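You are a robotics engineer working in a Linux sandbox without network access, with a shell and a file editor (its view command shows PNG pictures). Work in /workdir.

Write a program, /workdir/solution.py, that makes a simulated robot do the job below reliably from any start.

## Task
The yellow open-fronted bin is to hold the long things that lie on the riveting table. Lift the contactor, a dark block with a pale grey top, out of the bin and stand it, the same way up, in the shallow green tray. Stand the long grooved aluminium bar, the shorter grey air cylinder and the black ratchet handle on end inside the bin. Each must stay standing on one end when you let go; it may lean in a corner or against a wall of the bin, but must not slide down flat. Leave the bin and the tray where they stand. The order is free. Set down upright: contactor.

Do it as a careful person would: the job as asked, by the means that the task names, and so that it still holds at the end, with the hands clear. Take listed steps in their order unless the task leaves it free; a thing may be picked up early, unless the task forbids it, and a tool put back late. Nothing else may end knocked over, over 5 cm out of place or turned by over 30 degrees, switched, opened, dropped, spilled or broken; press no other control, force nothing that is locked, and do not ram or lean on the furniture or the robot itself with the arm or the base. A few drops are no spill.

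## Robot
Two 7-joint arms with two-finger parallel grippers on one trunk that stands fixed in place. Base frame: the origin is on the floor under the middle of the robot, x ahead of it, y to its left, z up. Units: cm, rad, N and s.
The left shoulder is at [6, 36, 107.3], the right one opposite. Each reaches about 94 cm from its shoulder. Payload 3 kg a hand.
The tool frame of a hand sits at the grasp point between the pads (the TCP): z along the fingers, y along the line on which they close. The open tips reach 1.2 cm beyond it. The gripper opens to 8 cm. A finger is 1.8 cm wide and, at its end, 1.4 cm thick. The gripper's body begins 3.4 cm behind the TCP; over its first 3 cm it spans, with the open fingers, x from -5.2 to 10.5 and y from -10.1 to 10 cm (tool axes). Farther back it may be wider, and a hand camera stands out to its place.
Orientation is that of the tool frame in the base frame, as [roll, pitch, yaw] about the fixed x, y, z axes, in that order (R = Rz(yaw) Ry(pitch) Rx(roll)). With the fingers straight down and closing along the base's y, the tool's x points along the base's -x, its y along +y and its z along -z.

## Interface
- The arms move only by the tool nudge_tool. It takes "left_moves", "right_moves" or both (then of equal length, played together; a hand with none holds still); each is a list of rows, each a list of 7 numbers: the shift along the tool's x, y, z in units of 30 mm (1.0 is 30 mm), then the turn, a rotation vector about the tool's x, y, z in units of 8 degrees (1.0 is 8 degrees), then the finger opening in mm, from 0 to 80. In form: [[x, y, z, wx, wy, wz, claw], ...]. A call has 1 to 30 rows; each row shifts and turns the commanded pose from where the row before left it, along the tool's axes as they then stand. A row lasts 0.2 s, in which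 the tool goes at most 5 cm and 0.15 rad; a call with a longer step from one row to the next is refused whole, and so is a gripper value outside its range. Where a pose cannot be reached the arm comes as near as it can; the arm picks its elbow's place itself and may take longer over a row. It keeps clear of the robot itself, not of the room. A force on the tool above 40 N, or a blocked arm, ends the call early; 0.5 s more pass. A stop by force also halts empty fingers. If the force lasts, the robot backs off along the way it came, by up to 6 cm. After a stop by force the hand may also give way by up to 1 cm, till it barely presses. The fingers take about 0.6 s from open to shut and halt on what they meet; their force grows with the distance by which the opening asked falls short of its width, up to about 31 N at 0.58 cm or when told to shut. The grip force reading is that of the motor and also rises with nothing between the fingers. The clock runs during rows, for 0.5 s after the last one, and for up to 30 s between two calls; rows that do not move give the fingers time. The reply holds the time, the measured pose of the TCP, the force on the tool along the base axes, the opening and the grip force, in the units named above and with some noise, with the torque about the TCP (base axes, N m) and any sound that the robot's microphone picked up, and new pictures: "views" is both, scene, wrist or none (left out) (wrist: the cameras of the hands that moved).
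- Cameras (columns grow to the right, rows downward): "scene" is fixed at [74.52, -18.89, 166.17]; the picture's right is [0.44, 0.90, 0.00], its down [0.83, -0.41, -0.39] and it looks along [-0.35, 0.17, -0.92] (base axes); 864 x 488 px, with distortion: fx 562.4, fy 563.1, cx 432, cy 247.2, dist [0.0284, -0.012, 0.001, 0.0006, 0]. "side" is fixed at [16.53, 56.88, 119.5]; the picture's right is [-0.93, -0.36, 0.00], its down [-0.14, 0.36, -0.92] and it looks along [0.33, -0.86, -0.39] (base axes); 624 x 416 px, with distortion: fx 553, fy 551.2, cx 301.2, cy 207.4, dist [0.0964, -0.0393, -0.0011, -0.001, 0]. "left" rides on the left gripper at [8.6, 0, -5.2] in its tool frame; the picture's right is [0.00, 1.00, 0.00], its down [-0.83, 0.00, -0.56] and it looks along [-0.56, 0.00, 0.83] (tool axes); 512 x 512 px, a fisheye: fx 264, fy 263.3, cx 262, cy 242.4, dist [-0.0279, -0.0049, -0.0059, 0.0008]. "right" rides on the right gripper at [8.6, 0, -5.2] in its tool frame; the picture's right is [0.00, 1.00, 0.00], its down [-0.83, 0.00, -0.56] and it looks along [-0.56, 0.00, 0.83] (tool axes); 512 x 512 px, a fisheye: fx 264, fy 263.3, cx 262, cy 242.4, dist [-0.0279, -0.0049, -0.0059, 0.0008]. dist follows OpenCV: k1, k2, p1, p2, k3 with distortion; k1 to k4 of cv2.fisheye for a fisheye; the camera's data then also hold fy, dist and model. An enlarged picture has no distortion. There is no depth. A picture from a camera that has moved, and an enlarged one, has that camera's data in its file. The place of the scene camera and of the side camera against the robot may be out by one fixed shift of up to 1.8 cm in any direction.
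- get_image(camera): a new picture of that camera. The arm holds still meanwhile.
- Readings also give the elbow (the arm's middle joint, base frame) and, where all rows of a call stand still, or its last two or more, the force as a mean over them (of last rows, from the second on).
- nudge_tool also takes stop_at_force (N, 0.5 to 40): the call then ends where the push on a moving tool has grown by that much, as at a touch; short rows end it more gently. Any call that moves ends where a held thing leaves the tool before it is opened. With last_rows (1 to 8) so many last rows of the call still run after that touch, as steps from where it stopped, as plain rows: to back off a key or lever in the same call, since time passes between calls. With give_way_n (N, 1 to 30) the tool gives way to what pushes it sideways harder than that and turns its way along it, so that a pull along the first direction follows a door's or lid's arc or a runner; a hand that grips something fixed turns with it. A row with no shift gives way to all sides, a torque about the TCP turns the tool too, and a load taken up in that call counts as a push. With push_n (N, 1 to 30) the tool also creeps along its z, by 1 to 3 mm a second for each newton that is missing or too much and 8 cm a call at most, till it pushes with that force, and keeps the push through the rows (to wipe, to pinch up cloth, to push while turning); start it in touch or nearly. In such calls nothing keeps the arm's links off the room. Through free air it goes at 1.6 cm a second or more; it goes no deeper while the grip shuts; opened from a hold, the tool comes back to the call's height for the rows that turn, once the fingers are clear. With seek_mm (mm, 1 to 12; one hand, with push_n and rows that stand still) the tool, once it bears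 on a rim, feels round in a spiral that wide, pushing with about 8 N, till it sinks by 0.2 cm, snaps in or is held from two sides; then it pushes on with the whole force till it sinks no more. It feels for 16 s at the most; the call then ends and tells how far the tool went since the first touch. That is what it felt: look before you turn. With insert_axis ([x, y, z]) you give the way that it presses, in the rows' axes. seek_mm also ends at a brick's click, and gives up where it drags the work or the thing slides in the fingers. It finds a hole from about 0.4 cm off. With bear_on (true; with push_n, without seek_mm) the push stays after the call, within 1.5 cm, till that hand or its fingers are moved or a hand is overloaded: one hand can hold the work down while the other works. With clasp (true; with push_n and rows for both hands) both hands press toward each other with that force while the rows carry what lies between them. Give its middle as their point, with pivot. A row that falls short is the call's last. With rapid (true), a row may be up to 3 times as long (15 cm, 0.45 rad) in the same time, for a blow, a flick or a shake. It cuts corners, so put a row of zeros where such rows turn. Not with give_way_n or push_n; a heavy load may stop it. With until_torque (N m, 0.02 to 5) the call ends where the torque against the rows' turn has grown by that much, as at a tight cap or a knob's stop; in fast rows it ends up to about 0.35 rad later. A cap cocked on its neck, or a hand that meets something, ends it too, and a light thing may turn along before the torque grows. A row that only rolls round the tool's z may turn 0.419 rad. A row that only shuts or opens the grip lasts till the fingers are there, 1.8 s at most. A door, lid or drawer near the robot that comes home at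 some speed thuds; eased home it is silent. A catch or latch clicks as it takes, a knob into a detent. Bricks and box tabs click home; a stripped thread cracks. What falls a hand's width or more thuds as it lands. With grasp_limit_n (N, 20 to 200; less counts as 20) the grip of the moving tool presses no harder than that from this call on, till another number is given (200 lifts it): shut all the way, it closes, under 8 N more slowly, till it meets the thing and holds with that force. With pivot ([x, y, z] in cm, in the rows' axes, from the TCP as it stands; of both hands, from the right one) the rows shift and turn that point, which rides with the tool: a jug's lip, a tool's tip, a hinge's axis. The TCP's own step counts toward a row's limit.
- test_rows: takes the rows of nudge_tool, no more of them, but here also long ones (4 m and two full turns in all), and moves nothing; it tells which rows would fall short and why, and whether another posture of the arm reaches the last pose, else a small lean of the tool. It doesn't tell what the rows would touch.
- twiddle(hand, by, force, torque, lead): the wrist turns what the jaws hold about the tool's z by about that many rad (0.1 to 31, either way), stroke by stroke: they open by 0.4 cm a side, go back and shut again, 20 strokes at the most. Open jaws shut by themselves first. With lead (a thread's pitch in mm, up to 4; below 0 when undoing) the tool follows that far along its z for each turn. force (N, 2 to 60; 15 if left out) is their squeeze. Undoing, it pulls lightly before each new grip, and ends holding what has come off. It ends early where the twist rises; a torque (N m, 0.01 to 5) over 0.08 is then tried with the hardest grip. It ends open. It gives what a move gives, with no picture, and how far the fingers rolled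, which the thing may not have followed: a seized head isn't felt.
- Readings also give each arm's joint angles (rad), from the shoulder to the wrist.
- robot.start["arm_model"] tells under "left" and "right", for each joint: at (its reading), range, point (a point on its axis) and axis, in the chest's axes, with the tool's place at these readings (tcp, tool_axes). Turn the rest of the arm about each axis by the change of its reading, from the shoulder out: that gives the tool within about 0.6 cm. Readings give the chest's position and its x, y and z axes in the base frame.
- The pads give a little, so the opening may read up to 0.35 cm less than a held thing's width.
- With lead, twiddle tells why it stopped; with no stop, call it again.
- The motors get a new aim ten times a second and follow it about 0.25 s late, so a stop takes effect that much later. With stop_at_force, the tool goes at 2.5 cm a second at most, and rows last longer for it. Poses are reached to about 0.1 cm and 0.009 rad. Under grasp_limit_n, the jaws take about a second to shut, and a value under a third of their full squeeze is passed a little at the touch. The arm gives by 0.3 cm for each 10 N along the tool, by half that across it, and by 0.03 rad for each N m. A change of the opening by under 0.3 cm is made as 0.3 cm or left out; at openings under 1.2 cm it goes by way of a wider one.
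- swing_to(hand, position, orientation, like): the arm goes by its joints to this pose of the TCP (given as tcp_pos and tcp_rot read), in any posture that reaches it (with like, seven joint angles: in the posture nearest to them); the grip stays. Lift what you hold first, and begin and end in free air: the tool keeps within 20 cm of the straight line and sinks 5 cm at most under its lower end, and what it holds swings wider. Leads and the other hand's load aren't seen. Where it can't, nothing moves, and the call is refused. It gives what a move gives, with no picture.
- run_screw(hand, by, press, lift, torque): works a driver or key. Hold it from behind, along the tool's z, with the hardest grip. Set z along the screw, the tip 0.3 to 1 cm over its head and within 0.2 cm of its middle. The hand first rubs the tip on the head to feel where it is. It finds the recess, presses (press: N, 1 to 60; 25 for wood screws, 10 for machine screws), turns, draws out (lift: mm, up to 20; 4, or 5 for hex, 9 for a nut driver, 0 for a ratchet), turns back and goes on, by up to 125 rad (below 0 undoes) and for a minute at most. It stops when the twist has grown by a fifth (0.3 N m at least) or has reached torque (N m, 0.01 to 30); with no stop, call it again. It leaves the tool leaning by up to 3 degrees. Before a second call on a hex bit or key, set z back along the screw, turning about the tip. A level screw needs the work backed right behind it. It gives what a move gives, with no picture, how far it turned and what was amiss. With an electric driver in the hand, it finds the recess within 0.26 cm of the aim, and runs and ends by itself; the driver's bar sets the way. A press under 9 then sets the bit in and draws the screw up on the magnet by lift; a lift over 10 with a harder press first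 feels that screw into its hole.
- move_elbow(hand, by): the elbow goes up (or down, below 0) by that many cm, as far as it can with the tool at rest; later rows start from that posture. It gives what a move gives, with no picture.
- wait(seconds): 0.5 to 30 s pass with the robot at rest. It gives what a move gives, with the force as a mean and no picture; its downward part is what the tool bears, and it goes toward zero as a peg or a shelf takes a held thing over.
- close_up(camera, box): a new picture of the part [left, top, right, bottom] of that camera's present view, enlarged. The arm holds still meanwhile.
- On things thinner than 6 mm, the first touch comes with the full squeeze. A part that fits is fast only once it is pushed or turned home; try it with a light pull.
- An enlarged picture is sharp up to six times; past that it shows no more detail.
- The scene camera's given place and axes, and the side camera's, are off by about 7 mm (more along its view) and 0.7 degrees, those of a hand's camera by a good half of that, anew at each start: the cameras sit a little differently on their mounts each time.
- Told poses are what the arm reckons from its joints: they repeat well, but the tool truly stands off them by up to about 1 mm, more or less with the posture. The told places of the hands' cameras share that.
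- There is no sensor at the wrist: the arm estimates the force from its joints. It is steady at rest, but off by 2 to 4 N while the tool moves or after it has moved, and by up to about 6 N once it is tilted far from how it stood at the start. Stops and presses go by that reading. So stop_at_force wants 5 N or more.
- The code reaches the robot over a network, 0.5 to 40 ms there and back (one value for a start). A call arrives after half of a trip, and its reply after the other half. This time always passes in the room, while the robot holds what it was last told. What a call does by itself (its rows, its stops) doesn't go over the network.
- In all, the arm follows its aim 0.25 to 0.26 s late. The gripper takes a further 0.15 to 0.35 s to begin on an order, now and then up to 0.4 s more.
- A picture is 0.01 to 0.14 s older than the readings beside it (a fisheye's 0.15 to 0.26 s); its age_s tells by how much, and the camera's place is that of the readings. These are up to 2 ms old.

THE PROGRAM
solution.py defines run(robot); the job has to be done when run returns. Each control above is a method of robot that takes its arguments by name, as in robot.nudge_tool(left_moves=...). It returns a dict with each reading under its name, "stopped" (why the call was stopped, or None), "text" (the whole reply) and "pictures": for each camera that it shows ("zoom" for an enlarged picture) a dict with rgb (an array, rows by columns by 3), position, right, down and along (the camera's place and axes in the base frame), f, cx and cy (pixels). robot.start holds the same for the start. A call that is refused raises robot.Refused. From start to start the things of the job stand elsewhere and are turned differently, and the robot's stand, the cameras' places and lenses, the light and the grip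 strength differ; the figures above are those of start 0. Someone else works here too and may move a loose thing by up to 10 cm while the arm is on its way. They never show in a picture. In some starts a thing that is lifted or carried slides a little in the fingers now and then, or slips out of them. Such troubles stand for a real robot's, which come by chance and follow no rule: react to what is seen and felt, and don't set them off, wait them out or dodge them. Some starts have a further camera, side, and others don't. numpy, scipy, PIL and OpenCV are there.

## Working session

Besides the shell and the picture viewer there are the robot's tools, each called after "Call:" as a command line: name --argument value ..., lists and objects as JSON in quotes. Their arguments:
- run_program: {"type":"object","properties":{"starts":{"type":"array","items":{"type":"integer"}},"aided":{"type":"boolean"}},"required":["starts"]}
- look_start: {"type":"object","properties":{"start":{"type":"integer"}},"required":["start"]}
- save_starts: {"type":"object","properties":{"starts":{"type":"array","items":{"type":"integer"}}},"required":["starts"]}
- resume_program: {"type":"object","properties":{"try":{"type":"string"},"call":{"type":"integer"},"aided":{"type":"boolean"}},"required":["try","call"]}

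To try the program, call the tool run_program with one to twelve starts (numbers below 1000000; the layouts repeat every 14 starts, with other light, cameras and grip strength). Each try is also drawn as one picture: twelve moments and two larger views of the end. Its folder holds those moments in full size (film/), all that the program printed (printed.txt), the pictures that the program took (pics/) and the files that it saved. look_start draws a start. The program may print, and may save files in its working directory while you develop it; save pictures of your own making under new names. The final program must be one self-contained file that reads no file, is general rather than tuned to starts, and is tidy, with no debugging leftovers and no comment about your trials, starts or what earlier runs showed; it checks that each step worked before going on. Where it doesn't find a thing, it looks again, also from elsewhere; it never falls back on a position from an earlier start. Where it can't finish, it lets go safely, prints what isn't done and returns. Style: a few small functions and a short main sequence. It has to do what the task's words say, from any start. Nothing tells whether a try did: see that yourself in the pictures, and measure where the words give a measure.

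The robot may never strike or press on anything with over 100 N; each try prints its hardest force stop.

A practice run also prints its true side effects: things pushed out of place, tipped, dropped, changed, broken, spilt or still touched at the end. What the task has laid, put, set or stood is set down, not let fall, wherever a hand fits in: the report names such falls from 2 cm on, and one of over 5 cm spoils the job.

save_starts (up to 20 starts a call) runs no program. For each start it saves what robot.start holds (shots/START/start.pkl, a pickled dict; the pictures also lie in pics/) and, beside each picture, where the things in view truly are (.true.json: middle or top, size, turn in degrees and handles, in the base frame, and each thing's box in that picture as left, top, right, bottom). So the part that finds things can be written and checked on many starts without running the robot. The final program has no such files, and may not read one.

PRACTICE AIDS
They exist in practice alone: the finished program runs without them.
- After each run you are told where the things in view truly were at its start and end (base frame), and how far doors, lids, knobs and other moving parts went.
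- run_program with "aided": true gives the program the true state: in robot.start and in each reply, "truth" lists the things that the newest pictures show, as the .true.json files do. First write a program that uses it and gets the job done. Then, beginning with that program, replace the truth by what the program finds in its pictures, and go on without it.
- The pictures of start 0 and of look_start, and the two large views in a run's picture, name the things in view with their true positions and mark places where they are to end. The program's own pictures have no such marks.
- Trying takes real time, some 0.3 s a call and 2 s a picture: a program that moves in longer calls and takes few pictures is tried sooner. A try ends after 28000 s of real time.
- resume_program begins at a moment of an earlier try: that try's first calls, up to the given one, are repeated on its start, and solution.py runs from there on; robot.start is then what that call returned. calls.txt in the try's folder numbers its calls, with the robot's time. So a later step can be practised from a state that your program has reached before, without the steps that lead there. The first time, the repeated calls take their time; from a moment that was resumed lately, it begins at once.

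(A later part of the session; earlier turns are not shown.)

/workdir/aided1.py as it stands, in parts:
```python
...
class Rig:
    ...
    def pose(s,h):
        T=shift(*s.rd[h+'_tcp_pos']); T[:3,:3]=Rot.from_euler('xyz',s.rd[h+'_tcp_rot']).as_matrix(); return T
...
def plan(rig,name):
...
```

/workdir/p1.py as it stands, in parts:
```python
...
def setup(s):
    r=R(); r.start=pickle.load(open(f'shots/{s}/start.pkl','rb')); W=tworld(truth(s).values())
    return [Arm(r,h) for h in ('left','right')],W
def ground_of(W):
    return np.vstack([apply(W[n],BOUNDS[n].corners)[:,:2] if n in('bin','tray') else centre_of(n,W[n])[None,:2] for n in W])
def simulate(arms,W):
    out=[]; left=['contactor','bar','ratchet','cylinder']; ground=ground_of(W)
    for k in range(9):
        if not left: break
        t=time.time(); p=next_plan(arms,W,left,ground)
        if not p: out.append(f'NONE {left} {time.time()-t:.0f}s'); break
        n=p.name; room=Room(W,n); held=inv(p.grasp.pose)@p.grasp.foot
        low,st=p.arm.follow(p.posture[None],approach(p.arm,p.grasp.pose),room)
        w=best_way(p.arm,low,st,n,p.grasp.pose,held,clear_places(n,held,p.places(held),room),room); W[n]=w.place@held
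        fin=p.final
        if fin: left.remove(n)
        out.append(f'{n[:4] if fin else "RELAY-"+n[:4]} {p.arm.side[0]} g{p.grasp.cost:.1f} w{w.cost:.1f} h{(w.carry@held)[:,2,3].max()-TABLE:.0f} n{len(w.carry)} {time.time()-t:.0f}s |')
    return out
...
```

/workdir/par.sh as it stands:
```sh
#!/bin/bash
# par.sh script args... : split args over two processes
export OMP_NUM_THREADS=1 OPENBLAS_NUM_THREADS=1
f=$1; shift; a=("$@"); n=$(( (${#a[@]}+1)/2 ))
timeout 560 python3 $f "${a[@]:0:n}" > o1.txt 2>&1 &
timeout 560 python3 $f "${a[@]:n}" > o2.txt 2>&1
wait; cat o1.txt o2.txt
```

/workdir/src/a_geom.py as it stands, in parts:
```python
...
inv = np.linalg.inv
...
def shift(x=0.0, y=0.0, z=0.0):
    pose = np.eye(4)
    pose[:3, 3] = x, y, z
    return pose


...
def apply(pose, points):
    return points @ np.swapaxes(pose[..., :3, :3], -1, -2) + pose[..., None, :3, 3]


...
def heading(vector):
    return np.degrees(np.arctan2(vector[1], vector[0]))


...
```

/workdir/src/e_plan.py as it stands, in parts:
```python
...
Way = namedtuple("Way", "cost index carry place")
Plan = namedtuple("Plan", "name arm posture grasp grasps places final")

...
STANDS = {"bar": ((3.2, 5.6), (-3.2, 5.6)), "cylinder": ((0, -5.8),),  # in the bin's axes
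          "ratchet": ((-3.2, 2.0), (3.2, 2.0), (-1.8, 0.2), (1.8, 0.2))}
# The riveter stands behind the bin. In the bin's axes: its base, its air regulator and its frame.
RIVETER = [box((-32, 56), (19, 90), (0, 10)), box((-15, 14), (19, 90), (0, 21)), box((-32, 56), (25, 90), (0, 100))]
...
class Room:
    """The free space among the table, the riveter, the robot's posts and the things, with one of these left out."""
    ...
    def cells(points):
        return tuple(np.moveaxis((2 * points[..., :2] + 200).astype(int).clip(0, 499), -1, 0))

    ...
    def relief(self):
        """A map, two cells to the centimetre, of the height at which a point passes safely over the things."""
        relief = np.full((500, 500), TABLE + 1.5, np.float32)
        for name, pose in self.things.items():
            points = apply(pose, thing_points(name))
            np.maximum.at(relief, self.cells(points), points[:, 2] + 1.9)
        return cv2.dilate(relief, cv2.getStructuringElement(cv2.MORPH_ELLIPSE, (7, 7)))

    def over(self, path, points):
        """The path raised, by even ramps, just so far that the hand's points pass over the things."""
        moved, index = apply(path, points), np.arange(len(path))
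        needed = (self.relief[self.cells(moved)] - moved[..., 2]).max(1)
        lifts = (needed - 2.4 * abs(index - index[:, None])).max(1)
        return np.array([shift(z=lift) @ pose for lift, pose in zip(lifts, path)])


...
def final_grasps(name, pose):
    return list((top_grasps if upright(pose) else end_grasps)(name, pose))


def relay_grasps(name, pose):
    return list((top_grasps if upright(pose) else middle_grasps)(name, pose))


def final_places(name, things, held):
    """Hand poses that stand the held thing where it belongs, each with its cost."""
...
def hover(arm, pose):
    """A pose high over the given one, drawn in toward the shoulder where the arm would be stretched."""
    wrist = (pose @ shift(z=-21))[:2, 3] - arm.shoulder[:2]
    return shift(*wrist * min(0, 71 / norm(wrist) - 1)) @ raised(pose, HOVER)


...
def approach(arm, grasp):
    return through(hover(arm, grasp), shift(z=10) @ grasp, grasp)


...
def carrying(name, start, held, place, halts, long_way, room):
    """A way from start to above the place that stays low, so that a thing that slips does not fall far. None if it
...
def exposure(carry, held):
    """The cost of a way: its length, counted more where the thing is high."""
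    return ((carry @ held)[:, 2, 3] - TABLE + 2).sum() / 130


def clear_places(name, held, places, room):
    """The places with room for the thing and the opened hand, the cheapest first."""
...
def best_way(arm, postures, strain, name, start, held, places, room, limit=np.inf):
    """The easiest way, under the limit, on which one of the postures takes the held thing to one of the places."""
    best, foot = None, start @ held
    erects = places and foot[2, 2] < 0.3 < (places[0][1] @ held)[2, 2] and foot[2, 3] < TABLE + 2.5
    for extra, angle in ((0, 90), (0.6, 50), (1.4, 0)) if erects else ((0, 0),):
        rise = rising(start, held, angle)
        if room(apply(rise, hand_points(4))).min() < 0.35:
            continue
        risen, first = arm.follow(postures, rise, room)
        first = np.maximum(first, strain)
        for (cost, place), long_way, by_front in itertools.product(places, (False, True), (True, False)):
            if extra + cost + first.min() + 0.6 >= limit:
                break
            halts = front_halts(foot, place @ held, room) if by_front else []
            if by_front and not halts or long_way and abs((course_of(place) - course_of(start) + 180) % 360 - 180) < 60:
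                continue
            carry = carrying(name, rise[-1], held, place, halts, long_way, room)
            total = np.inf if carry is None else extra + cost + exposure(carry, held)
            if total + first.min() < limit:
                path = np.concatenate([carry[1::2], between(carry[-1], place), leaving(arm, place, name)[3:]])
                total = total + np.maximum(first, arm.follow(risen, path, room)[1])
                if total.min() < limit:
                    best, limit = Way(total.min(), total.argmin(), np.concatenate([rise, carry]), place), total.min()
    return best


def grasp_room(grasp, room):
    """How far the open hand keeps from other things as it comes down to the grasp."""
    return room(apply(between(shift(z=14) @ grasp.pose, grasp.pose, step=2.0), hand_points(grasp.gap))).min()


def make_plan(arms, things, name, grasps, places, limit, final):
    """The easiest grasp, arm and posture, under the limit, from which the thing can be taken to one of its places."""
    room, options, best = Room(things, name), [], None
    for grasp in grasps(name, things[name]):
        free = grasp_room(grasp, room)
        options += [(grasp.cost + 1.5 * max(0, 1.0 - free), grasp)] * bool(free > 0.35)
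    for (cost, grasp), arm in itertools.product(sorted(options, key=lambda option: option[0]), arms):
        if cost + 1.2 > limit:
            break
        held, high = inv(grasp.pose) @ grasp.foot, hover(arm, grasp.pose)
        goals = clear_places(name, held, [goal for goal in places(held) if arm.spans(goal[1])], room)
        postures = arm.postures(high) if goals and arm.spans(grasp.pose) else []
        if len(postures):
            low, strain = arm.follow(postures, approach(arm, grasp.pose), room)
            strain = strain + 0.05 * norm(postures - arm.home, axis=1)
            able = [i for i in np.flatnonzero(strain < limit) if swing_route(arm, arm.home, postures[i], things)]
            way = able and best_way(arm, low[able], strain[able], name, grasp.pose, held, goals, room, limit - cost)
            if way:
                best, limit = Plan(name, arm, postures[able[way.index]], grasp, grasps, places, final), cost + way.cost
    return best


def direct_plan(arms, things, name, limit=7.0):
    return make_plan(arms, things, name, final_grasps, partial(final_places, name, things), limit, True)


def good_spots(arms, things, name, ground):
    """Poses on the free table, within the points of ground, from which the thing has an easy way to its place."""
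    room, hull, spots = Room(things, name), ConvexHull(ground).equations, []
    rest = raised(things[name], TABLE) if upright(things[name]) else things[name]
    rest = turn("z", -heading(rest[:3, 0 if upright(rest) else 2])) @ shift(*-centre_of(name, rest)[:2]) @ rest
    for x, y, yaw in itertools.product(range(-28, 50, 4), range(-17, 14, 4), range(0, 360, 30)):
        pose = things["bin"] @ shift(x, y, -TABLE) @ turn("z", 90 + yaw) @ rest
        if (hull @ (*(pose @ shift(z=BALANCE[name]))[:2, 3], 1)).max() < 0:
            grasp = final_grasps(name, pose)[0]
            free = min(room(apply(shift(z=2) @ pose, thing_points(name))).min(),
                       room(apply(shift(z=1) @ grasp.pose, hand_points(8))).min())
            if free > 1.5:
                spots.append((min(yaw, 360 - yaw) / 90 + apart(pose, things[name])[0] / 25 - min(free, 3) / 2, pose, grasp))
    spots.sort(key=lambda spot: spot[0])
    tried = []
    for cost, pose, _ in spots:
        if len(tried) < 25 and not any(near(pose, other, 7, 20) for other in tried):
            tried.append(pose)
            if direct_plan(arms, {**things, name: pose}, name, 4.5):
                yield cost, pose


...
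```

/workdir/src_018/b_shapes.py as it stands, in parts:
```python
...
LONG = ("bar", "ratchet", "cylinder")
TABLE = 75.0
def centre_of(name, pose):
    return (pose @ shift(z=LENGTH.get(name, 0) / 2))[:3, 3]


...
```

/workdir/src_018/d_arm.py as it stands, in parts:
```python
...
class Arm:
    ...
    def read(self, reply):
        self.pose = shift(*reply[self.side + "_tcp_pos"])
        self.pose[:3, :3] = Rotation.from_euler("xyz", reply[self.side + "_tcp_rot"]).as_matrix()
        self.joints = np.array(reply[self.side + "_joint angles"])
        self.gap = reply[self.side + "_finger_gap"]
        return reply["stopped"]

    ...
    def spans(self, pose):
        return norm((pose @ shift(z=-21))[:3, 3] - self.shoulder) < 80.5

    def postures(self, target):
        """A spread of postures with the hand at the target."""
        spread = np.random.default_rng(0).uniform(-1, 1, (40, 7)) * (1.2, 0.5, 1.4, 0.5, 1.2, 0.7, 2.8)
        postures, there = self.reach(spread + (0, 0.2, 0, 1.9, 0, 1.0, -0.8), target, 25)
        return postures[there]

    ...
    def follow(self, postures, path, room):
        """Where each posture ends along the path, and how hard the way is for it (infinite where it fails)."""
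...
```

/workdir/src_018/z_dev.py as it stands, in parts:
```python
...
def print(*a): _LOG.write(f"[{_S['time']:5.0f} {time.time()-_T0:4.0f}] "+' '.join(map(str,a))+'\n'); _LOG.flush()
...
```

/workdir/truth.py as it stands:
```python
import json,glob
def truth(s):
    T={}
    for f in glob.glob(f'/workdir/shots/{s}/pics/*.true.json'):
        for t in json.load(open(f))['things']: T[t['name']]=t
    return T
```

```bash
cd /workdir; diff src_018/e_plan.py src/e_plan.py; for f in a_geom b_shapes c_vision d_arm f_cell g_job z_dev; do diff src_018/$f.py src/$f.py; done; cat src/z_dev.py; cat sm.sh lg.sh dev.py
```

```text
34a35
> @cache
39a41
> @cache
44,46c46,54
< def room_among(things, without=None, allowance=0.0):
<     """A function that tells how far points keep from the table, the riveter, the robot's posts and the things."""
<     def room(points, reach=3):
---
> class Room:
>     """The free space among the table, the riveter, the robot's posts and the things, with one of these left out."""
> 
>     def __init__(self, things, without=None, allowance=0.0):
>         self.bin, self.allowance = things.get("bin"), allowance
>         self.things = {name: pose for name, pose in things.items() if name != without}
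> 
>     def __call__(self, points, reach=3):
>         """How far the points keep from everything."""
51c59
<         for name, pose in things.items():
---
>         for name, pose in self.things.items():
56,60c64,86
<             if name != without:
<                 for part in SHAPES[name]:
<                     free[close] = np.minimum(free[close], part.distance(local[close]))
<         return free + allowance
<     return room
---
>             for part in SHAPES[name]:
>                 free[close] = np.minimum(free[close], part.distance(local[close]))
>         return free + self.allowance
> 
>     @staticmethod
>     def cells(points):
>         return tuple(np.moveaxis((2 * points[..., :2] + 200).astype(int).clip(0, 499), -1, 0))
> 
>     @cached_property
>     def relief(self):
>         """A map, two cells to the centimetre, of the height at which a point passes safely over the things."""
>         relief = np.full((500, 500), TABLE + 1.5, np.float32)
>         for name, pose in self.things.items():
>             points = apply(pose, thing_points(name))
>             np.maximum.at(relief, self.cells(points), points[:, 2] + 1.9)
>         return cv2.dilate(relief, cv2.getStructuringElement(cv2.MORPH_ELLIPSE, (7, 7)))
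> 
>     def over(self, path, points):
>         """The path raised, by even ramps, just so far that the hand's points pass over the things."""
>         moved, index = apply(path, points), np.arange(len(path))
>         needed = (self.relief[self.cells(moved)] - moved[..., 2]).max(1)
>         lifts = (needed - 2.4 * abs(index - index[:, None])).max(1)
>         return np.array([shift(z=lift) @ pose for lift, pose in zip(lifts, path)])
136,137c162,172
< def carrying(name, start, held, place, long_way, room):
<     """The lowest clear way from start to above the place."""
---
> def front_halts(foot, goal, room):
>     """Where a foot passes on its way to the goal, if that lies in the bin and it is to go in over the low front."""
>     (x, y, _), (goal_x, goal_y, _) = apply(inv(room.bin), np.array([foot[:3, 3], goal[:3, 3]]))
>     if abs(x) < 7.6 or abs(goal_x) > 7.6 or goal_y < -11:
>         return []
>     return list(apply(room.bin, np.array([(11.5 * np.sign(x), -14.5, 0)] * int(y > -13) + [(goal_x, -14.5, 0)])))
> 
> 
> def carrying(name, start, held, place, halts, long_way, room):
>     """A way from start to above the place that stays low, so that a thing that slips does not fall far. None if it
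>     is not clear. The hand has done all its turning at the first of the halts."""
139,145c174,186
<     for height in TABLE + np.array((7, 10.5, 14, 17, 20, 23)):
<         top, above = (raised(pose @ held, height) @ inv(held) for pose in (start, place))
<         lift, across = between(start, top, step=2.0), between(top, above, held[:3, 3], long_way=long_way)
<         ends = np.concatenate([lift, between(above, place)])
<         if (room(apply(shift(z=-2.5) @ across, load)).min() > 1.3 and room(apply(across, hand)).min() > 1.3
<                 and room(apply(shift(z=1) @ ends, load)).min() > -0.1 and room(apply(ends, hand)).min() > 0.35):
<             return np.concatenate([lift, across])
---
>     first, last = (raised(pose @ held, TABLE) @ inv(held) for pose in (start, place))
>     halts = [shift(*halt - (last @ held)[:3, 3]) @ last for halt in halts] + [last]
>     legs = [[first], between(first, halts[0], held[:3, 3], 2.2, long_way)]
>     across = room.over(np.concatenate(legs + [between(a, b, step=2.0) for a, b in zip(halts, halts[1:])]), np.vstack([hand, load]))
>     lift = between(start, across[0], step=2.0)
>     path = np.concatenate([lift, across[1::2], between(across[-1], place)])
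>     if room(apply(shift(z=1) @ path, load)).min() > -0.1 and room(apply(path, hand)).min() > 0.35:
>         return np.concatenate([lift, across[1:]])
> 
> 
> def exposure(carry, held):
>     """The cost of a way: its length, counted more where the thing is high."""
>     return ((carry @ held)[:, 2, 3] - TABLE + 2).sum() / 130
162c203
<     for extra, angle in ((0, 70), (0.6, 35), (1.4, 0)) if erects else ((0, 0),):
---
>     for extra, angle in ((0, 90), (0.6, 50), (1.4, 0)) if erects else ((0, 0),):
168c209
<         for (cost, place), long_way in itertools.product(places, (False, True)):
---
>         for (cost, place), long_way, by_front in itertools.product(places, (False, True), (True, False)):
171c212,213
<             if long_way and abs((course_of(place) - course_of(start) + 180) % 360 - 180) < 60:
---
>             halts = front_halts(foot, place @ held, room) if by_front else []
>             if by_front and not halts or long_way and abs((course_of(place) - course_of(start) + 180) % 360 - 180) < 60:
173,176c215,219
<             carry = carrying(name, rise[-1], held, place, long_way, room)
<             if carry is not None:
<                 path = np.concatenate([carry, between(carry[-1], place), leaving(arm, place, name)[3:]])
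<                 total = extra + cost + len(carry) / 40 + np.maximum(first, arm.follow(risen, path, room)[1])
---
>             carry = carrying(name, rise[-1], held, place, halts, long_way, room)
>             total = np.inf if carry is None else extra + cost + exposure(carry, held)
>             if total + first.min() < limit:
>                 path = np.concatenate([carry[1::2], between(carry[-1], place), leaving(arm, place, name)[3:]])
>                 total = total + np.maximum(first, arm.follow(risen, path, room)[1])
189c232
<     room, options, best = room_among(things, name), [], None
---
>     room, options, best = Room(things, name), [], None
215c258
<     room, hull, spots = room_among(things, name), ConvexHull(ground).equations, []
---
>     room, hull, spots = Room(things, name), ConvexHull(ground).equations, []
254c297
<     room = room_among(things)
---
>     room = Room(things)
3c3
< from functools import partial
---
> from functools import cache, cached_property, partial
42c42
<         inside = room_among(self.things, name)(apply(shift(z=0.5) @ pose, thing_points(name))) < 0
---
>         inside = Room(self.things, name)(apply(shift(z=0.5) @ pose, thing_points(name))) < 0
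16c16
<         if not grasp or not near(grasp.pose, plan.grasp.pose, 3, 8) or grasp_room(grasp, room_among(table.things, name)) < 0.2:
---
>         if not grasp or not near(grasp.pose, plan.grasp.pose, 3, 8) or grasp_room(grasp, Room(table.things, name)) < 0.2:
55c55
<         room, before = room_among(table.things, name, 0.12), held
---
>         room, before = Room(table.things, name, 0.12), held


import pickle, time, traceback, builtins
_LOG=open('log.txt','w'); _T0=time.time(); _S={'truth':{}, 'rec':[], 'time':0, 'pic':0,'n':0,'calls':[]}
def print(*a): _LOG.write(f"[{_S['time']:5.0f} {time.time()-_T0:4.0f}] "+' '.join(map(str,a))+'\n'); _LOG.flush()
_N={'stacking bin':'bin','finished parts tray':'tray','contactor':'contactor','profile offcut':'bar','air cylinder':'cylinder','ratchet handle':'ratchet','insulating tape':'tape'}
def _err(n,pose):
    t=_S['truth'].get(n)
    if t is None or pose is None: return ''
    c=centre_of(n,pose); d=(c-t['centre'])[:2 if n not in LENGTH else 3].round(1)
    yaw=(heading(pose[:3,2 if n in LONG else 0])-t['yaw']+90)%180-90
    return f"err{d.tolist()} yaw{yaw:.1f} tilt{t['tilt']}"
class _Robot:
    def __init__(s,r): s.r=r; s.start=r.start; s.Refused=r.Refused; s.take(r.start)
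    def take(s,r):
        _S['time']=r.get('time',_S['time'])
        if r.get('pictures'): _S['truth']={_N[t['name']]:t for t in r.get('truth') or [] if t['name'] in _N and 'centre' in t}
    def __getattr__(s,k):
        def f(**kw):
            r=getattr(s.r,k)(**kw); s.take(r)
            if k=='get_image': _S['pic']+=1; _S['calls'].append(_S['n'])
            _S['n']+=1
            if r.get('stopped'): 'force on the tool changed' in r['stopped'] or print('   stop:',k,r['stopped'][:70],[r.get(h+'_tcp_pos') for h in ('left','right') if h+'_moves' in kw])
            for l in r['text'].split('\n'):
                if 'sound' in l or 'hear' in l or 'out of reach' in l: print('   text:',l[:160])
            if k=='swing_to':
                d=abs(np.array(r[kw['hand']+'_joint angles'])-kw['like']).max()
                if d>.2: print('   swing off',round(d,2))
            return r
        return f
def _wrap(obj,name,after):
    f=getattr(obj,name) if not isinstance(obj,dict) else obj[name]
    def g(*a,**k):
        r=f(*a,**k); after(r,*a); return r
    if isinstance(obj,dict): obj[name]=g
    else: setattr(obj,name,g)
_F=[]
_wrap(View,'fit',lambda r,v,parts,*a:_F.append(r))
def _loc(r,c,view,n,*a):
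    F=sorted(_F,key=lambda f:-f[0]); _F.clear()
    far=[f for f in F if norm(centre_of(n,f[1])-centre_of(n,F[0][1]))>1.2]
    print(f"  p{_S['pic']} locate {n} {'ok' if r is not None else 'NO'} {F[0][0] if F else 0:.2f}/{far[0][0] if far else 0:.2f} d{norm(centre_of(n,F[0][1])-view.eye) if F else 0:.0f}",_err(n,F[0][1] if F else None))
_wrap(Table,'locate',_loc)
def _held(r,c,view,arm,n,held):
    F=list(_F); _F.clear(); o=''
    for f in ([F[0],max(F,key=lambda f:f[0])] if F else []):
        now=inv(arm.pose)@f[1]; o+=f' {f[0]:.2f} a{rotvec(now@inv(held))[1]:.1f} s{(inv(held)-inv(now))[2,3]:.1f} |'
    print(f"  p{_S['pic']} held {n}{o}",'CHANGED' if r is not held else '',f'gap{arm.gap} z{(arm.pose@r)[2,3]-TABLE:.1f}',_err(n,arm.pose@r))
_wrap(Table,'in_hand',_held)
_wrap(globals(),'next_plan',lambda p,*a:print('PLAN',p and (p.name,p.arm.side,'final' if p.final else 'RELAY',round(p.grasp.cost,1),p.posture.round(1).tolist())))
_wrap(globals(),'pick',lambda r,c,p:print('  picked gap',p.arm.gap,'q',p.arm.joints.round(1).tolist()))
def _st(r,c,view,n):
    print(f"  p{_S['pic']} stands",n,r,round(_F[-1][0],2),_err(n,c.things.get(n))); _F.clear()
_wrap(Table,'stands',_st)
_wrap(globals(),'touch_down',lambda r,a,p:print('  touch',r,round(a.pose[2,3]-p[2,3],2)))
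_wrap(globals(),'best_way',lambda r,a,ps,st,n,start,held,*x:r and a.gap<4.8 and len(ps)==1 and print('  way',len(r.carry),'top',round((r.carry@held)[:,2,3].max()-TABLE,1),'at',(inv(_S['cell'].things['bin'])@r.place@held)[:2,3].round(1)))
_wrap(Arm,'calibrate',lambda r,a,p:(print('cal',a.side,a.camera_error.round(2),round(_F[-1][0],2)),_F.clear()))
_wrap(Arm,'play',lambda r,a,path,gap:r=='the arm fell short' and print('   SHORT',np.round(apart(a.pose,path[-1]),1),a.joints.round(2).tolist()))
_view=Arm.view
def _v(a):
    v=_view(a); _S['rec'].append(dict(pic=_S['pic'],cam={k:x for k,x in v.camera.items() if k!='rgb'},eye=v.eye,pose=a.pose,gap=a.gap,side=a.side,truth=_S['truth'],things=dict(_S['cell'].things),done=set(_S['cell'].placed))); return v
Arm.view=_v
_wrap(Table,'__init__',lambda r,c,*a:_S.update(cell=c))
_run=run
def run(robot):
    try: _run(_Robot(robot))
    except Exception: print(traceback.format_exc())
    print('END'); pickle.dump(_S['rec'],open('rec.pkl','wb'))
#!/bin/bash
# only the notable lines of logs
for d in "$@"; do echo "== $d $(tail -1 $d/log.txt)"; grep -E "again|stop:|text:|SHORT|CHANGED|False|None|Not done|Trace|Error|RELAY|swing off|locate (cont|bar|cyl|rat)[a-z]* NO|touch True (0\.[5-9]|[1-9]|-0\.[5-9])" $d/log.txt | sed -E 's/^\[ *([0-9]+) +[0-9]+\] +/\1 /; s/ tilt(0|90)$//; s/nudge_tool stopped in //; s/; the comman//; s/Starting the step again/AGAIN/; s/, \[[-0-9., ]+\]\)$/)/' | cut -c1-140; done
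#!/bin/bash
# short view of logs
for d in "$@"; do echo "== $d"; grep -v -E "locate (bin|tape|tray) ok|cal (left|right)|locate .* ok .* err\[-?0\.[0-3], -?0\.[0-3]" $d/log.txt | grep -v -E " p1 locate .* ok" | sed -E 's/^\[ *([0-9]+) +[0-9]+\] +/\1 /; s/ tilt(0|90)$//; s/yaw-?[0-9.]+$//' | cut -c1-150; done
import pickle,glob,json,time,os,sys
for _f in sorted(glob.glob('/workdir/src/[a-y]_*.py')): exec(compile(open(_f).read(),_f,'exec'))
from mont import mont
NAMES={'stacking bin':'bin','finished parts tray':'tray','contactor':'contactor','profile offcut':'bar','air cylinder':'cylinder','ratchet handle':'ratchet','insulating tape':'tape'}
def tpose(rd,h):
    T=shift(*rd[h+'_tcp_pos']); T[:3,:3]=Rotation.from_euler('xyz',rd[h+'_tcp_rot']).as_matrix(); return T
def tworld(truth):
    W={}
    for t in truth:
        n=NAMES.get(t['name'])
        if not n: continue
        T=shift(*t['centre'])@turn('z',t['yaw'])
        if n in ('bar','cylinder','ratchet'):
            if t['tilt']>3: continue
            T=T@turn('y',90)@shift(z=-LENGTH[n]/2)
        else: T=T@shift(z=-t['size'][2]/2)
        W[n]=T
    return W
```

View /workdir/start0/pics/000_scene.png

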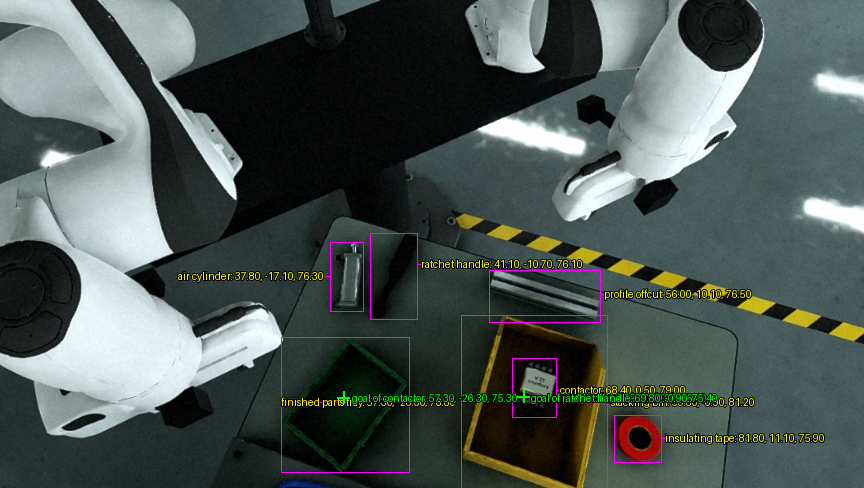

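```bash
cd /workdir; python3 - <<'E'
import re
p='src/e_plan.py'; s=open(p).read()
s=s.replace('''    def over(self, path, points):
        """The path raised, by even ramps, just so far that the hand's points pass over the things."""
        moved, index = apply(path, points), np.arange(len(path))
        needed = (self.relief[self.cells(moved)] - moved[..., 2]).max(1)
''','''    def over(self, path, points, least):
        """The path raised, by even ramps, just so far that the hand's points pass over the things."""
        moved, index = apply(path, points), np.arange(len(path))
        needed = (self.relief[self.cells(moved)] - moved[..., 2]).max(1).clip(least)
''')
s=s.replace("def carrying(name, start, held, place, halts, long_way, room):","def carrying(name, start, held, place, halts, long_way, least, room):")
s=s.replace("np.vstack([hand, load]))","np.vstack([hand, load]), least)")
s=s.replace("for (cost, place), long_way, by_front in itertools.product(places, (False, True), (True, False)):","for (cost, place), long_way, (by_front, least) in itertools.product(places, (False, True), ROUTES):")
s=s.replace("halts, long_way, room)\n            total","halts, long_way, least, room)\n            total")
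s=s.replace("((0, 90), (0.6, 50), (1.4, 0)) if erects","ERECTS if erects")
s=s.replace("# The riveter stands","ROUTES = ((True, 0), (True, 7), (False, 0), (False, 15))\nERECTS = ((0, 90), (0.3, 70), (0.6, 35), (1.4, 0))\n# The riveter stands")
s=s.replace("best, limit = Way(total.min(), total.argmin(), np.concatenate([rise, carry]), place), total.min()","best, limit = Way(total.min(), total.argmin(), np.concatenate([rise, carry]), place), total.min(); DBG[:] = [angle, by_front, least, long_way, round(cost,1), round(exposure(carry, held),1)]")
s+="\nDBG=[]\n"
open(p,'w').write(s)
E
cat > p6.py <<'E'
from p1 import *
def sim(arms,W):
    out=[]
    for n in ['contactor','bar','ratchet','cylinder']:
        t=time.time(); p=direct_plan(arms,W,n,14)
        if not p:
            out.append(f'  {n[:4]} NONE {time.time()-t:.0f}s'); 
            x,y=STANDS[n][0]; W[n]=W['bin']@shift(x,y,.4); continue
        room=Room(W,n); held=inv(p.grasp.pose)@p.grasp.foot
        low,st=p.arm.follow(p.posture[None],approach(p.arm,p.grasp.pose),room)
        w=best_way(p.arm,low,st,n,p.grasp.pose,held,clear_places(n,held,p.places(held),room),room); W[n]=w.place@held
        out.append(f'  {n[:4]} {p.arm.side[0]} g{p.grasp.cost:.1f} w{w.cost:.1f} h{(w.carry@held)[:,2,3].max()-TABLE:.0f} n{len(w.carry)} {time.time()-t:.0f}s {DBG}')
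    return out
for s in map(int,sys.argv[1:]): print(s,*sim(*setup(s)),sep='\n',flush=True)
E
time ./par.sh p6.py 0 1 2 3 4 5 6 7 8 9 10 11 12 13
```

```text
0
  cont r g0.0 w2.2 h14 n22 12s [0, False, 0, False, np.float64(0.0), np.float64(1.8)]
  bar l g1.0 w1.7 h12 n39 6s [90, False, 0, False, 0.0, np.float64(1.2)]
  ratc NONE 0s
  cyli l g0.0 w8.2 h15 n45 15s [70, False, 15, False, np.float64(0.8), np.float64(4.1)]
1
  cont l g0.0 w2.0 h14 n20 9s [0, False, 0, False, np.float64(0.0), np.float64(1.6)]
  bar l g1.0 w1.5 h7 n38 4s [90, False, 0, False, 0.0, np.float64(1.0)]
  ratc NONE 0s
  cyli l g0.0 w2.1 h7 n40 1s [90, True, 0, False, np.float64(0.8), np.float64(0.9)]
2
  cont l g0.2 w2.1 h14 n21 7s [0, False, 0, False, np.float64(0.0), np.float64(1.8)]
  bar l g1.0 w1.9 h12 n39 5s [90, False, 0, False, 0.0, np.float64(1.2)]
  ratc l g2.0 w5.2 h15 n34 16s [35, False, 0, False, np.float64(1.0), np.float64(1.7)]
  cyli l g1.2 w6.4 h7 n52 7s [35, True, 7, True, np.float64(1.3), np.float64(3.1)]
3
  cont l g0.2 w2.1 h14 n18 5s [0, False, 0, False, np.float64(0.0), np.float64(1.6)]
  bar r g0.0 w2.0 h11 n39 4s [90, False, 0, False, 0.3, np.float64(1.2)]
  ratc r g0.0 w6.5 h15 n35 23s [35, False, 0, False, np.float64(1.8), np.float64(2.4)]
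  cyli NONE 0s
4
  cont l g0.0 w2.2 h14 n22 9s [0, False, 0, False, np.float64(0.0), np.float64(1.8)]
  bar r g1.0 w5.5 h15 n29 71s [35, False, 0, False, 1.1, np.float64(2.6)]
  ratc l g4.5 w3.6 h15 n33 10s [35, False, 0, False, 0.0, np.float64(1.7)]
  cyli l g1.2 w5.7 h7 n55 3s [70, True, 7, True, np.float64(1.3), np.float64(3.0)]
5
  cont r g0.6 w4.2 h14 n19 2s [0, False, 0, False, np.float64(1.6), np.float64(1.7)]
  bar l g0.0 w1.5 h7 n38 2s [90, False, 0, False, 0.0, np.float64(1.0)]
  ratc l g0.0 w2.2 h7 n33 1s [90, True, 0, False, np.float64(1.0), np.float64(0.7)]
  cyli l g0.0 w7.4 h15 n43 11s [35, False, 15, False, np.float64(0.8), np.float64(4.5)]
6
  cont l g0.0 w2.4 h14 n24 11s [0, False, 0, False, np.float64(0.0), np.float64(2.0)]
  bar l g0.0 w2.2 h7 n32 4s [70, False, 0, False, 0.3, np.float64(0.9)]
  ratc l g2.0 w3.2 h7 n41 6s [70, True, 0, False, np.float64(1.0), np.float64(1.0)]
  cyli l g0.0 w2.8 h7 n36 3s [70, True, 0, False, np.float64(0.8), np.float64(0.9)]
7
  cont l g0.0 w1.9 h14 n19 16s [0, False, 0, False, np.float64(0.0), np.float64(1.5)]
  bar l g0.0 w1.7 h12 n37 2s [90, False, 0, False, 0.0, np.float64(1.2)]
  ratc r g0.0 w5.4 h15 n30 48s [35, False, 0, False, np.float64(2.1), np.float64(1.8)]
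  cyli l g1.2 w7.2 h7 n52 13s [35, True, 7, True, np.float64(1.3), np.float64(3.1)]
8
  cont l g0.0 w2.6 h14 n26 5s [0, False, 0, False, np.float64(0.0), np.float64(2.0)]
  bar l g1.0 w2.0 h11 n36 6s [70, False, 0, False, 0.0, np.float64(1.3)]
  ratc l g0.0 w4.6 h7 n31 9s [0, True, 0, False, np.float64(1.0), np.float64(1.1)]
  cyli l g0.0 w3.9 h7 n39 2s [35, True, 0, False, np.float64(0.8), np.float64(1.2)]
9
  cont l g0.0 w2.7 h14 n27 5s [0, False, 0, False, np.float64(0.0), np.float64(2.1)]
  bar l g3.0 w2.7 h9 n33 8s [35, False, 0, False, 0.0, np.float64(1.2)]
  ratc l g0.0 w2.9 h7 n35 1s [90, True, 0, False, np.float64(1.0), np.float64(0.7)]
  cyli NONE 6s
10
  cont l g0.0 w2.4 h14 n23 11s [0, False, 0, False, np.float64(0.0), np.float64(1.8)]
  bar l g0.0 w7.4 h7 n50 44s [35, True, 7, False, 1.1, np.float64(3.0)]
  ratc NONE 0s
  cyli NONE 0s
11
  cont r g0.0 w2.3 h14 n23 5s [0, False, 0, False, np.float64(0.0), np.float64(1.8)]
  bar r g1.0 w6.0 h16 n39 97s [35, False, 0, False, np.float64(1.8), np.float64(2.8)]
  ratc r g2.0 w4.0 h15 n42 60s [35, False, 0, False, 0.0, np.float64(2.4)]
  cyli r g2.0 w5.2 h7 n30 4s [35, True, 0, False, np.float64(0.8), np.float64(1.0)]
12
  cont l g0.0 w2.5 h14 n28 8s [0, False, 0, False, np.float64(0.0), np.float64(2.1)]
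  bar l g0.0 w1.4 h7 n37 2s [90, False, 0, False, 0.0, np.float64(1.0)]
  ratc r g2.0 w5.5 h15 n35 71s [35, False, 0, False, np.float64(1.2), np.float64(2.3)]
  cyli NONE 3s
Traceback (most recent call last):
  File "/workdir/p6.py", line 14, in <module>
    for s in map(int,sys.argv[1:]): print(s,*sim(*setup(s)),sep='\n',flush=True)
                                             ~~~^^^^^^^^^^^
  File "/workdir/p6.py", line 8, in sim
    x,y=STANDS[n][0]; W[n]=W['bin']@shift(x,y,.4); continue
        ~~~~~~^^^
KeyError: 'contactor'
real	7m11.248s
user	11m17.340s
sys	0m0.459s
```

```bash
cd /workdir; cat > p7.py <<'E'
from p1 import *
arms,W=setup(int(sys.argv[1])); n='contactor'
print({k:centre_of(k,v).round(0).tolist() for k,v in W.items()}, heading(W['bin'][:3,1]), heading(W['contactor'][:3,0]))
room=Room(W,n)
for g in final_grasps(n,W[n]):
    f=grasp_room(g,room)
    if f>.35:
        held=inv(g.pose)@g.foot
        for arm in arms:
            goals=clear_places(n,held,[x for x in final_places(n,W,held) if arm.spans(x[1])],room)
            ps=arm.postures(hover(arm,g.pose))
            low,st=arm.follow(ps,approach(arm,g.pose),room) if len(ps) else ([],np.array([np.inf]))
            c=[carrying(n,g.pose,held,pl,[],False,0,room) is not None for _,pl in goals[:10]]
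            print(round(g.cost,2),round(f,2),arm.side,arm.spans(g.pose),len(goals),len(ps),st.min().round(1),sum(c))
E
python3 p7.py 13; ls runs | tail -40
```

```text
{'contactor': [72.0, 14.0, 79.0], 'cylinder': [52.0, -4.0, 76.0], 'bar': [52.0, 19.0, 76.0], 'ratchet': [59.0, -21.0, 76.0], 'bin': [74.0, 14.0, 75.0], 'tape': [74.0, 31.0, 75.0], 'tray': [81.0, -7.0, 75.0]} 1.2722218725854067e-14 -89.99999999999999
0.0 0.7 left True 0 37 0.3 0
0.0 0.7 right False 9 11 inf 9
0.16 0.57 left True 0 37 0.3 0
0.16 0.57 right False 10 10 inf 10
0.2 0.65 left True 0 38 0.3 0
0.2 0.65 right True 8 11 inf 8
0.64 0.46 left True 0 36 0.3 0
0.64 0.46 right False 9 6 inf 9
0.0 0.7 left True 0 22 0.6 0
0.0 0.7 right False 9 39 inf 9
0.16 0.57 left True 0 21 0.6 0
0.16 0.57 right False 10 38 inf 10
0.2 0.65 left True 0 22 0.5 0
0.2 0.65 right False 8 38 inf 8
0.64 0.46 left True 0 13 0.7 0
0.64 0.46 right False 9 37 inf 9
002_start0
003_start0
004_start0
005_start0
006_start0
007_start0
008_start1
008_start2
008_start3
008_start4
008_start5
008_start6
008_start7
008_start8
009_start2
010_start5
011_start5
012_start19
012_start5
013_start19
013_start5
014_start19
014_start5
015_start10
015_start14
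015_start17
015_start7
016_start19
016_start7
017_start26
017_start7
018_start16
018_start18
018_start19
018_start20
018_start23
018_start5
018_start7
018_start8
```

```bash
cd /workdir; sed -i 's/timeout 560/timeout 1500/g' par.sh; sed -i "s/n{len(w.carry)} {time.time()-t:.0f}s |'/n{len(w.carry)} {time.time()-t:.0f}s {DBG[:4]}|'/" p1.py; time ./par.sh p1.py 0 1 2 3 4 5 6 7 8 9 10 11 12 13 | sed 's/|/\n   /g'
```

```text
Still running in the background as job /tmp/bash_jobs.1000/aefb65dc205a (pid 4545).
```

```bash
cd /workdir; cat o1.txt o2.txt | sed 's/|/\n   /g'
```

```text
0 cont r g0.0 w2.2 h14 n22 12s [0, False, 0, False]
    bar l g1.0 w1.7 h12 n39 6s [90, False, 0, False]
    RELAY-ratc l g0.6 w3.5 h10 n13 125s [0, False, 0, False]
    ratc l g0.0 w2.3 h7 n31 1s [90, True, 0, False]
    RELAY-cyli l g0.0 w3.0 h3 n28 139s [0, False, 0, False]
    cyli r g0.0 w3.3 h7 n28 4s [70, True, 0, False]
   
1 cont l g0.0 w2.0 h14 n20 10s [0, False, 0, False]
    bar l g1.0 w1.5 h7 n38 4s [90, False, 0, False]
    RELAY-ratc l g0.0 w2.9 h7 n11 18s [0, False, 0, False]
    ratc l g0.0 w2.5 h7 n42 2s [90, True, 0, False]
    cyli l g0.0 w2.1 h7 n40 1s [90, True, 0, False]
   
2 cont l g0.2 w2.1 h14 n21 9s [0, False, 0, False]
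    bar l g1.0 w1.9 h12 n39 5s [90, False, 0, False]
    RELAY-ratc l g0.0 w2.3 h3 n14 27s [0, False, 0, False]
    ratc l g0.0 w4.1 h15 n29 7s [35, False, 0, False]
    RELAY-cyli l g0.0 w3.3 h3 n27 48s [0, False, 0, False]
    cyli l g0.0 w3.9 h7 n29 5s [35, True, 7, False]
   
3 cont l g0.2 w2.1 h14 n18 5s [0, False, 0, False]
    bar r g0.0 w2.0 h11 n39 4s [90, False, 0, False]
    ratc r g0.0 w6.5 h15 n35 23s [35, False, 0, False]
    NONE ['cylinder'] 74s
4 cont l g0.0 w2.2 h14 n22 9s [0, False, 0, False]
    bar r g1.0 w5.5 h15 n29 73s [35, False, 0, False]
    RELAY-ratc r g0.0 w3.8 h3 n23 57s [0, False, 0, False]
    ratc l g0.0 w2.8 h7 n37 5s [70, True, 0, False]
    cyli l g1.2 w5.7 h7 n55 3s [70, True, 7, True]
   
5 cont r g0.6 w4.2 h14 n19 3s [0, False, 0, False]
    bar l g0.0 w1.5 h7 n38 2s [90, False, 0, False]
    ratc l g0.0 w2.2 h7 n33 1s [90, True, 0, False]
    RELAY-cyli l g0.0 w2.7 h3 n29 40s [0, False, 0, False]
    cyli r g0.0 w4.3 h15 n29 4s [35, False, 0, False]
   
6 cont l g0.0 w2.4 h14 n24 12s [0, False, 0, False]
    bar l g0.0 w2.2 h7 n32 6s [70, False, 0, False]
    ratc l g2.0 w3.2 h7 n41 7s [70, True, 0, False]
    cyli l g0.0 w2.8 h7 n36 3s [70, True, 0, False]
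   
7 cont l g0.0 w1.9 h14 n19 16s [0, False, 0, False]
    bar l g0.0 w1.7 h12 n37 2s [90, False, 0, False]
    ratc r g0.0 w5.4 h15 n30 52s [35, False, 0, False]
    RELAY-cyli l g0.0 w3.1 h3 n23 34s [0, False, 0, False]
    cyli r g0.0 w3.4 h7 n29 3s [35, True, 0, False]
   
8 cont l g0.0 w2.6 h14 n26 5s [0, False, 0, False]
    bar l g1.0 w2.0 h11 n36 7s [70, False, 0, False]
    ratc l g0.0 w4.6 h7 n31 9s [0, True, 0, False]
    cyli l g0.0 w3.9 h7 n39 2s [35, True, 0, False]
   
9 cont l g0.0 w2.7 h14 n27 6s [0, False, 0, False]
    bar l g3.0 w2.7 h9 n33 8s [35, False, 0, False]
    ratc l g0.0 w2.9 h7 n35 1s [90, True, 0, False]
    RELAY-cyli l g0.0 w3.0 h3 n18 19s [0, False, 0, False]
    cyli l g0.6 w3.9 h7 n29 3s [35, True, 7, False]
   
10 cont l g0.0 w2.4 h14 n23 12s [0, False, 0, False]
    RELAY-ratc l g0.0 w4.0 h3 n21 179s [0, False, 0, False]
    ratc l g0.0 w3.6 h7 n42 57s [35, True, 0, False]
    bar l g1.0 w7.6 h18 n49 181s [35, True, 0, False]
    NONE ['cylinder'] 67s
11 cont r g0.0 w2.3 h14 n23 5s [0, False, 0, False]
    RELAY-bar r g1.6 w6.6 h16 n26 275s [0, False, 15, False]
    bar l g0.0 w1.4 h7 n34 1s [90, False, 0, False]
    ratc r g2.0 w4.0 h15 n42 69s [35, False, 0, False]
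    RELAY-cyli l g0.0 w1.6 h3 n5 33s [0, False, 0, False]
    cyli r g0.0 w4.3 h7 n28 4s [35, True, 0, False]
   
12 cont l g0.0 w2.5 h14 n28 10s [0, False, 0, False]
    bar l g0.0 w1.4 h7 n37 2s [90, False, 0, False]
    RELAY-ratc r g0.0 w2.7 h6 n27 58s [0, False, 0, False]
    ratc r g0.0 w3.9 h7 n34 2s [70, True, 0, False]
    RELAY-cyli l g0.0 w2.8 h3 n31 24s [0, False, 0, True]
    cyli l g0.0 w4.0 h7 n34 3s [35, True, 0, False]
   
13 RELAY-cont l g0.0 w3.2 h14 n19 12s [0, False, 0, False]
    cont r g0.0 w1.1 h6 n12 2s [0, False, 0, False]
    bar l g2.6 w3.1 h8 n33 16s [35, False, 0, False]
    ratc r g0.0 w2.9 h7 n36 2s [70, True, 0, False]
    cyli r g0.0 w2.7 h7 n27 2s [70, False, 0, False]
   
```

```bash
cd /workdir; cat > p8.py <<'E'
from p1 import *
s=int(sys.argv[1]); n=sys.argv[2]; arms,W=setup(s); ground=ground_of(W)
W['contactor']=W['tray']@shift(z=.3)
for k,(x,y) in dict(bar=(3.2,5.6),ratchet=(-3.2,2)).items():
    if k!=n and n=='cylinder': W[k]=W['bin']@shift(x,y,.4)
B=inv(W['bin'])
print({k:((B@np.r_[centre_of(k,v),1])[:2].round(0).tolist(),round(heading((B@v)[:3,2 if k in LONG else 0]))) for k,v in W.items()}, W['bin'][:3,3], heading(W['bin'][:3,1]))
room=Room(W,n)
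print('relay grasps',[(round(g.cost,1),round(grasp_room(g,room),1)) for g in relay_grasps(n,W[n]) if grasp_room(g,room)>.35])
t=time.time()
spots=list(itertools.islice(good_spots(arms,W,n,ground),4))
print([(round(c,1),(B@np.r_[centre_of(n,p),1])[:2].round(0).tolist(),round(heading((B@p)[:3,2]))) for c,p in spots],time.time()-t)
p=make_plan(arms,W,n,relay_grasps,lambda held:[(c+1.5,pose@inv(held)) for c,pose in spots],12,False)
print(p and p.arm.side)
E
(python3 p8.py 3 cylinder > o1.txt 2>&1 &  python3 p8.py 10 cylinder > o2.txt 2>&1; wait); cat o1.txt o2.txt
```

```text
{'contactor': ([18.0, 9.0], -95), 'cylinder': ([36.0, -7.0], 89), 'bar': ([3.0, 6.0], 0), 'ratchet': ([-3.0, 2.0], 0), 'bin': ([0.0, 0.0], 0), 'tape': ([-17.0, 0.0], 0), 'tray': ([18.0, 9.0], -95)} [57.5  13.2  74.95] 45.0
relay grasps [(0.0, np.float64(1.3)), (2.0, np.float64(1.3)), (2.0, np.float64(1.3)), (1.0, np.float64(1.3)), (3.0, np.float64(1.3)), (3.0, np.float64(1.3)), (1.0, np.float64(1.3)), (3.0, np.float64(1.3)), (3.0, np.float64(1.3)), (0.6, np.float64(1.0)), (2.6, np.float64(1.0)), (2.6, np.float64(1.0)), (1.6, np.float64(1.0)), (3.6, np.float64(1.0)), (3.6, np.float64(1.0)), (1.6, np.float64(1.0)), (3.6, np.float64(1.0)), (3.6, np.float64(1.0)), (0.6, np.float64(1.0)), (2.6, np.float64(1.0)), (2.6, np.float64(1.0)), (1.6, np.float64(1.0)), (3.6, np.float64(1.0)), (3.6, np.float64(1.0)), (1.6, np.float64(1.0)), (3.6, np.float64(1.0)), (3.6, np.float64(1.0)), (0.0, np.float64(1.3)), (2.0, np.float64(1.3)), (2.0, np.float64(1.3)), (1.0, np.float64(1.3)), (3.0, np.float64(1.3)), (3.0, np.float64(1.3)), (1.0, np.float64(1.3)), (3.0, np.float64(1.3)), (3.0, np.float64(1.3)), (0.6, np.float64(1.0)), (2.6, np.float64(1.0)), (2.6, np.float64(1.0)), (1.6, np.float64(1.0)), (3.6, np.float64(1.0)),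 (3.6, np.float64(1.0)), (1.6, np.float64(1.0)), (3.6, np.float64(1.0)), (3.6, np.float64(1.0)), (0.6, np.float64(1.0)), (2.6, np.float64(1.0)), (2.6, np.float64(1.0)), (1.6, np.float64(1.0)), (3.6, np.float64(1.0)), (3.6, np.float64(1.0)), (1.6, np.float64(1.0)), (3.6, np.float64(1.0)), (3.6, np.float64(1.0))]
[] 71.37393021583557
None
{'contactor': ([28.0, 8.0], -23), 'cylinder': ([34.0, -4.0], 168), 'bar': ([3.0, 6.0], 0), 'ratchet': ([-3.0, 2.0], 0), 'tray': ([28.0, 8.0], -23), 'bin': ([-0.0, 0.0], 0), 'tape': ([-17.0, -0.0], 0)} [75.    4.2  74.95] -44.99999999999999
relay grasps [(0.0, np.float64(1.3)), (2.0, np.float64(1.3)), (2.0, np.float64(1.3)), (1.0, np.float64(1.3)), (3.0, np.float64(1.3)), (3.0, np.float64(1.3)), (0.6, np.float64(1.0)), (2.6, np.float64(1.0)), (2.6, np.float64(1.0)), (1.6, np.float64(1.0)), (3.6, np.float64(1.0)), (3.6, np.float64(1.0)), (0.6, np.float64(0.5)), (2.6, np.float64(0.4)), (2.6, np.float64(0.5)), (1.6, np.float64(0.8)), (3.6, np.float64(1.0)), (0.0, np.float64(1.3)), (2.0, np.float64(1.3)), (2.0, np.float64(1.3)), (1.0, np.float64(1.3)), (3.0, np.float64(1.3)), (3.0, np.float64(1.3)), (0.6, np.float64(0.5)), (2.6, np.float64(0.5)), (2.6, np.float64(0.4)), (1.6, np.float64(0.8)), (3.6, np.float64(1.0)), (3.6, np.float64(0.5)), (0.6, np.float64(1.0)), (2.6, np.float64(1.0)), (2.6, np.float64(1.0)), (1.6, np.float64(1.0)), (3.6, np.float64(1.0)), (3.6, np.float64(1.0))]
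[] 60.151735067367554
None
```

```bash
cd /workdir; python3 - <<'E'
p='src/e_plan.py'; s=open(p).read()
s=s.replace('Plan = namedtuple("Plan", "name arm posture grasp grasps places final")','Plan = namedtuple("Plan", "cost name arm posture grasp grasps places final")')
s=s.replace("best, limit = Plan(name, arm, postures[able[way.index]], grasp, grasps, places, final), cost + way.cost","limit = cost + way.cost\n                best = Plan(limit, name, arm, postures[able[way.index]], grasp, grasps, places, final)")
s=s.replace('''            if direct_plan(arms, {**things, name: pose}, name, 4.5):
                yield cost, pose''','''            plan = direct_plan(arms, {**things, name: pose}, name, 9); print(round(cost,1), (inv(things['bin'])@pose)[:2,3].round(), round(heading((inv(things['bin'])@pose)[:3,2])), plan and (round(plan.cost,1), plan.arm.side, plan.grasp.cost, DBG))
            if plan and plan.cost < 4.5:
                yield cost, pose''')
open(p,'w').write(s)
E
sed -i '/relay grasps/d' p8.py; export OMP_NUM_THREADS=1; (python3 p8.py 3 cylinder > o1.txt 2>&1 &  python3 p8.py 10 cylinder > o2.txt 2>&1; wait); cat o1.txt o2.txt | sed 's/np.float64//g'
```

```text
{'contactor': ([18.0, 9.0], -95), 'cylinder': ([36.0, -7.0], 89), 'bar': ([3.0, 6.0], 0), 'ratchet': ([-3.0, 2.0], 0), 'bin': ([0.0, 0.0], 0), 'tape': ([-17.0, 0.0], 0), 'tray': ([18.0, 9.0], -95)} [57.5  13.2  74.95] 45.0
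-0.5 [ 33. -10.] 60 None
-0.3 [ 35. -10.] 120 None
-0.0 [31. -8.] 30 None
0.2 [ 23. -12.] 30 None
0.3 [38. -5.] 180 None
0.4 [27.  0.] 30 None
0.4 [30. -5.] 0 None
0.6 [22. -9.] 0 None
0.7 [33. -6.] -150 None
0.8 [26.  3.] 0 None
0.8 [27. -6.] -30 None
1.0 [35. -4.] -120 None
1.1 [27.  2.] -30 None
1.1 [19. -6.] -30 None
1.1 [29. -4.] -60 None
1.2 [27. -4.] -120 None
1.4 [ 11. -10.] -30 None
1.4 [21. -4.] -60 None
1.4 [29.  4.] -60 None
1.4 [32. -3.] -90 None
1.6 [13. -8.] -60 None
1.6 [24. -3.] -90 None
1.8 [32.  5.] -90 None
1.9 [16. -7.] -90 None
[] 171.61715269088745
None
{'contactor': ([28.0, 8.0], -23), 'cylinder': ([34.0, -4.0], 168), 'bar': ([3.0, 6.0], 0), 'ratchet': ([-3.0, 2.0], 0), 'tray': ([28.0, 8.0], -23), 'bin': ([-0.0, 0.0], 0), 'tape': ([-17.0, -0.0], 0)} [75.    4.2  74.95] -44.99999999999999
0.7 [ 15. -12.] 30 ((4.9), 'left', 0, [35, False, 15, False, (0.7), (2.3)])
1.0 [29. -2.] -150 None
1.2 [27. -4.] -120 None
1.2 [10. -9.] 0 ((4.9), 'left', 0, [35, False, 0, False, (0.7), (2.3)])
1.3 [19. -6.] -30 ((5.9), 'left', 0, [35, False, 15, False, (0.7), (3.3)])
1.4 [21. -4.] -60 ((6.1), 'left', 0, [70, False, 15, False, (0.7), (3.8)])
1.5 [11. -6.] -30 None
1.6 [24. -3.] -90 None
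1.7 [-11. -16.] 150 None
1.8 [13. -4.] -60 ((6.5), 'left', 0, [35, False, 15, False, (0.7), (3.9)])
2.0 [-10. -13.] 180 ((8.6), 'left', 2.6, [35, False, 15, False, (0.6), (2.8)])
2.5 [-11. -10.] -150 ((7.6), 'left', 0, [0, False, 15, False, (0.7), (3.8)])
2.8 [-13.  -8.] -120 None
3.2 [-16.  -7.] -90 ((4.7), 'left', 0, [35, True, 0, True, (0.7), (1.9)])
[] 140.95777702331543
None
```

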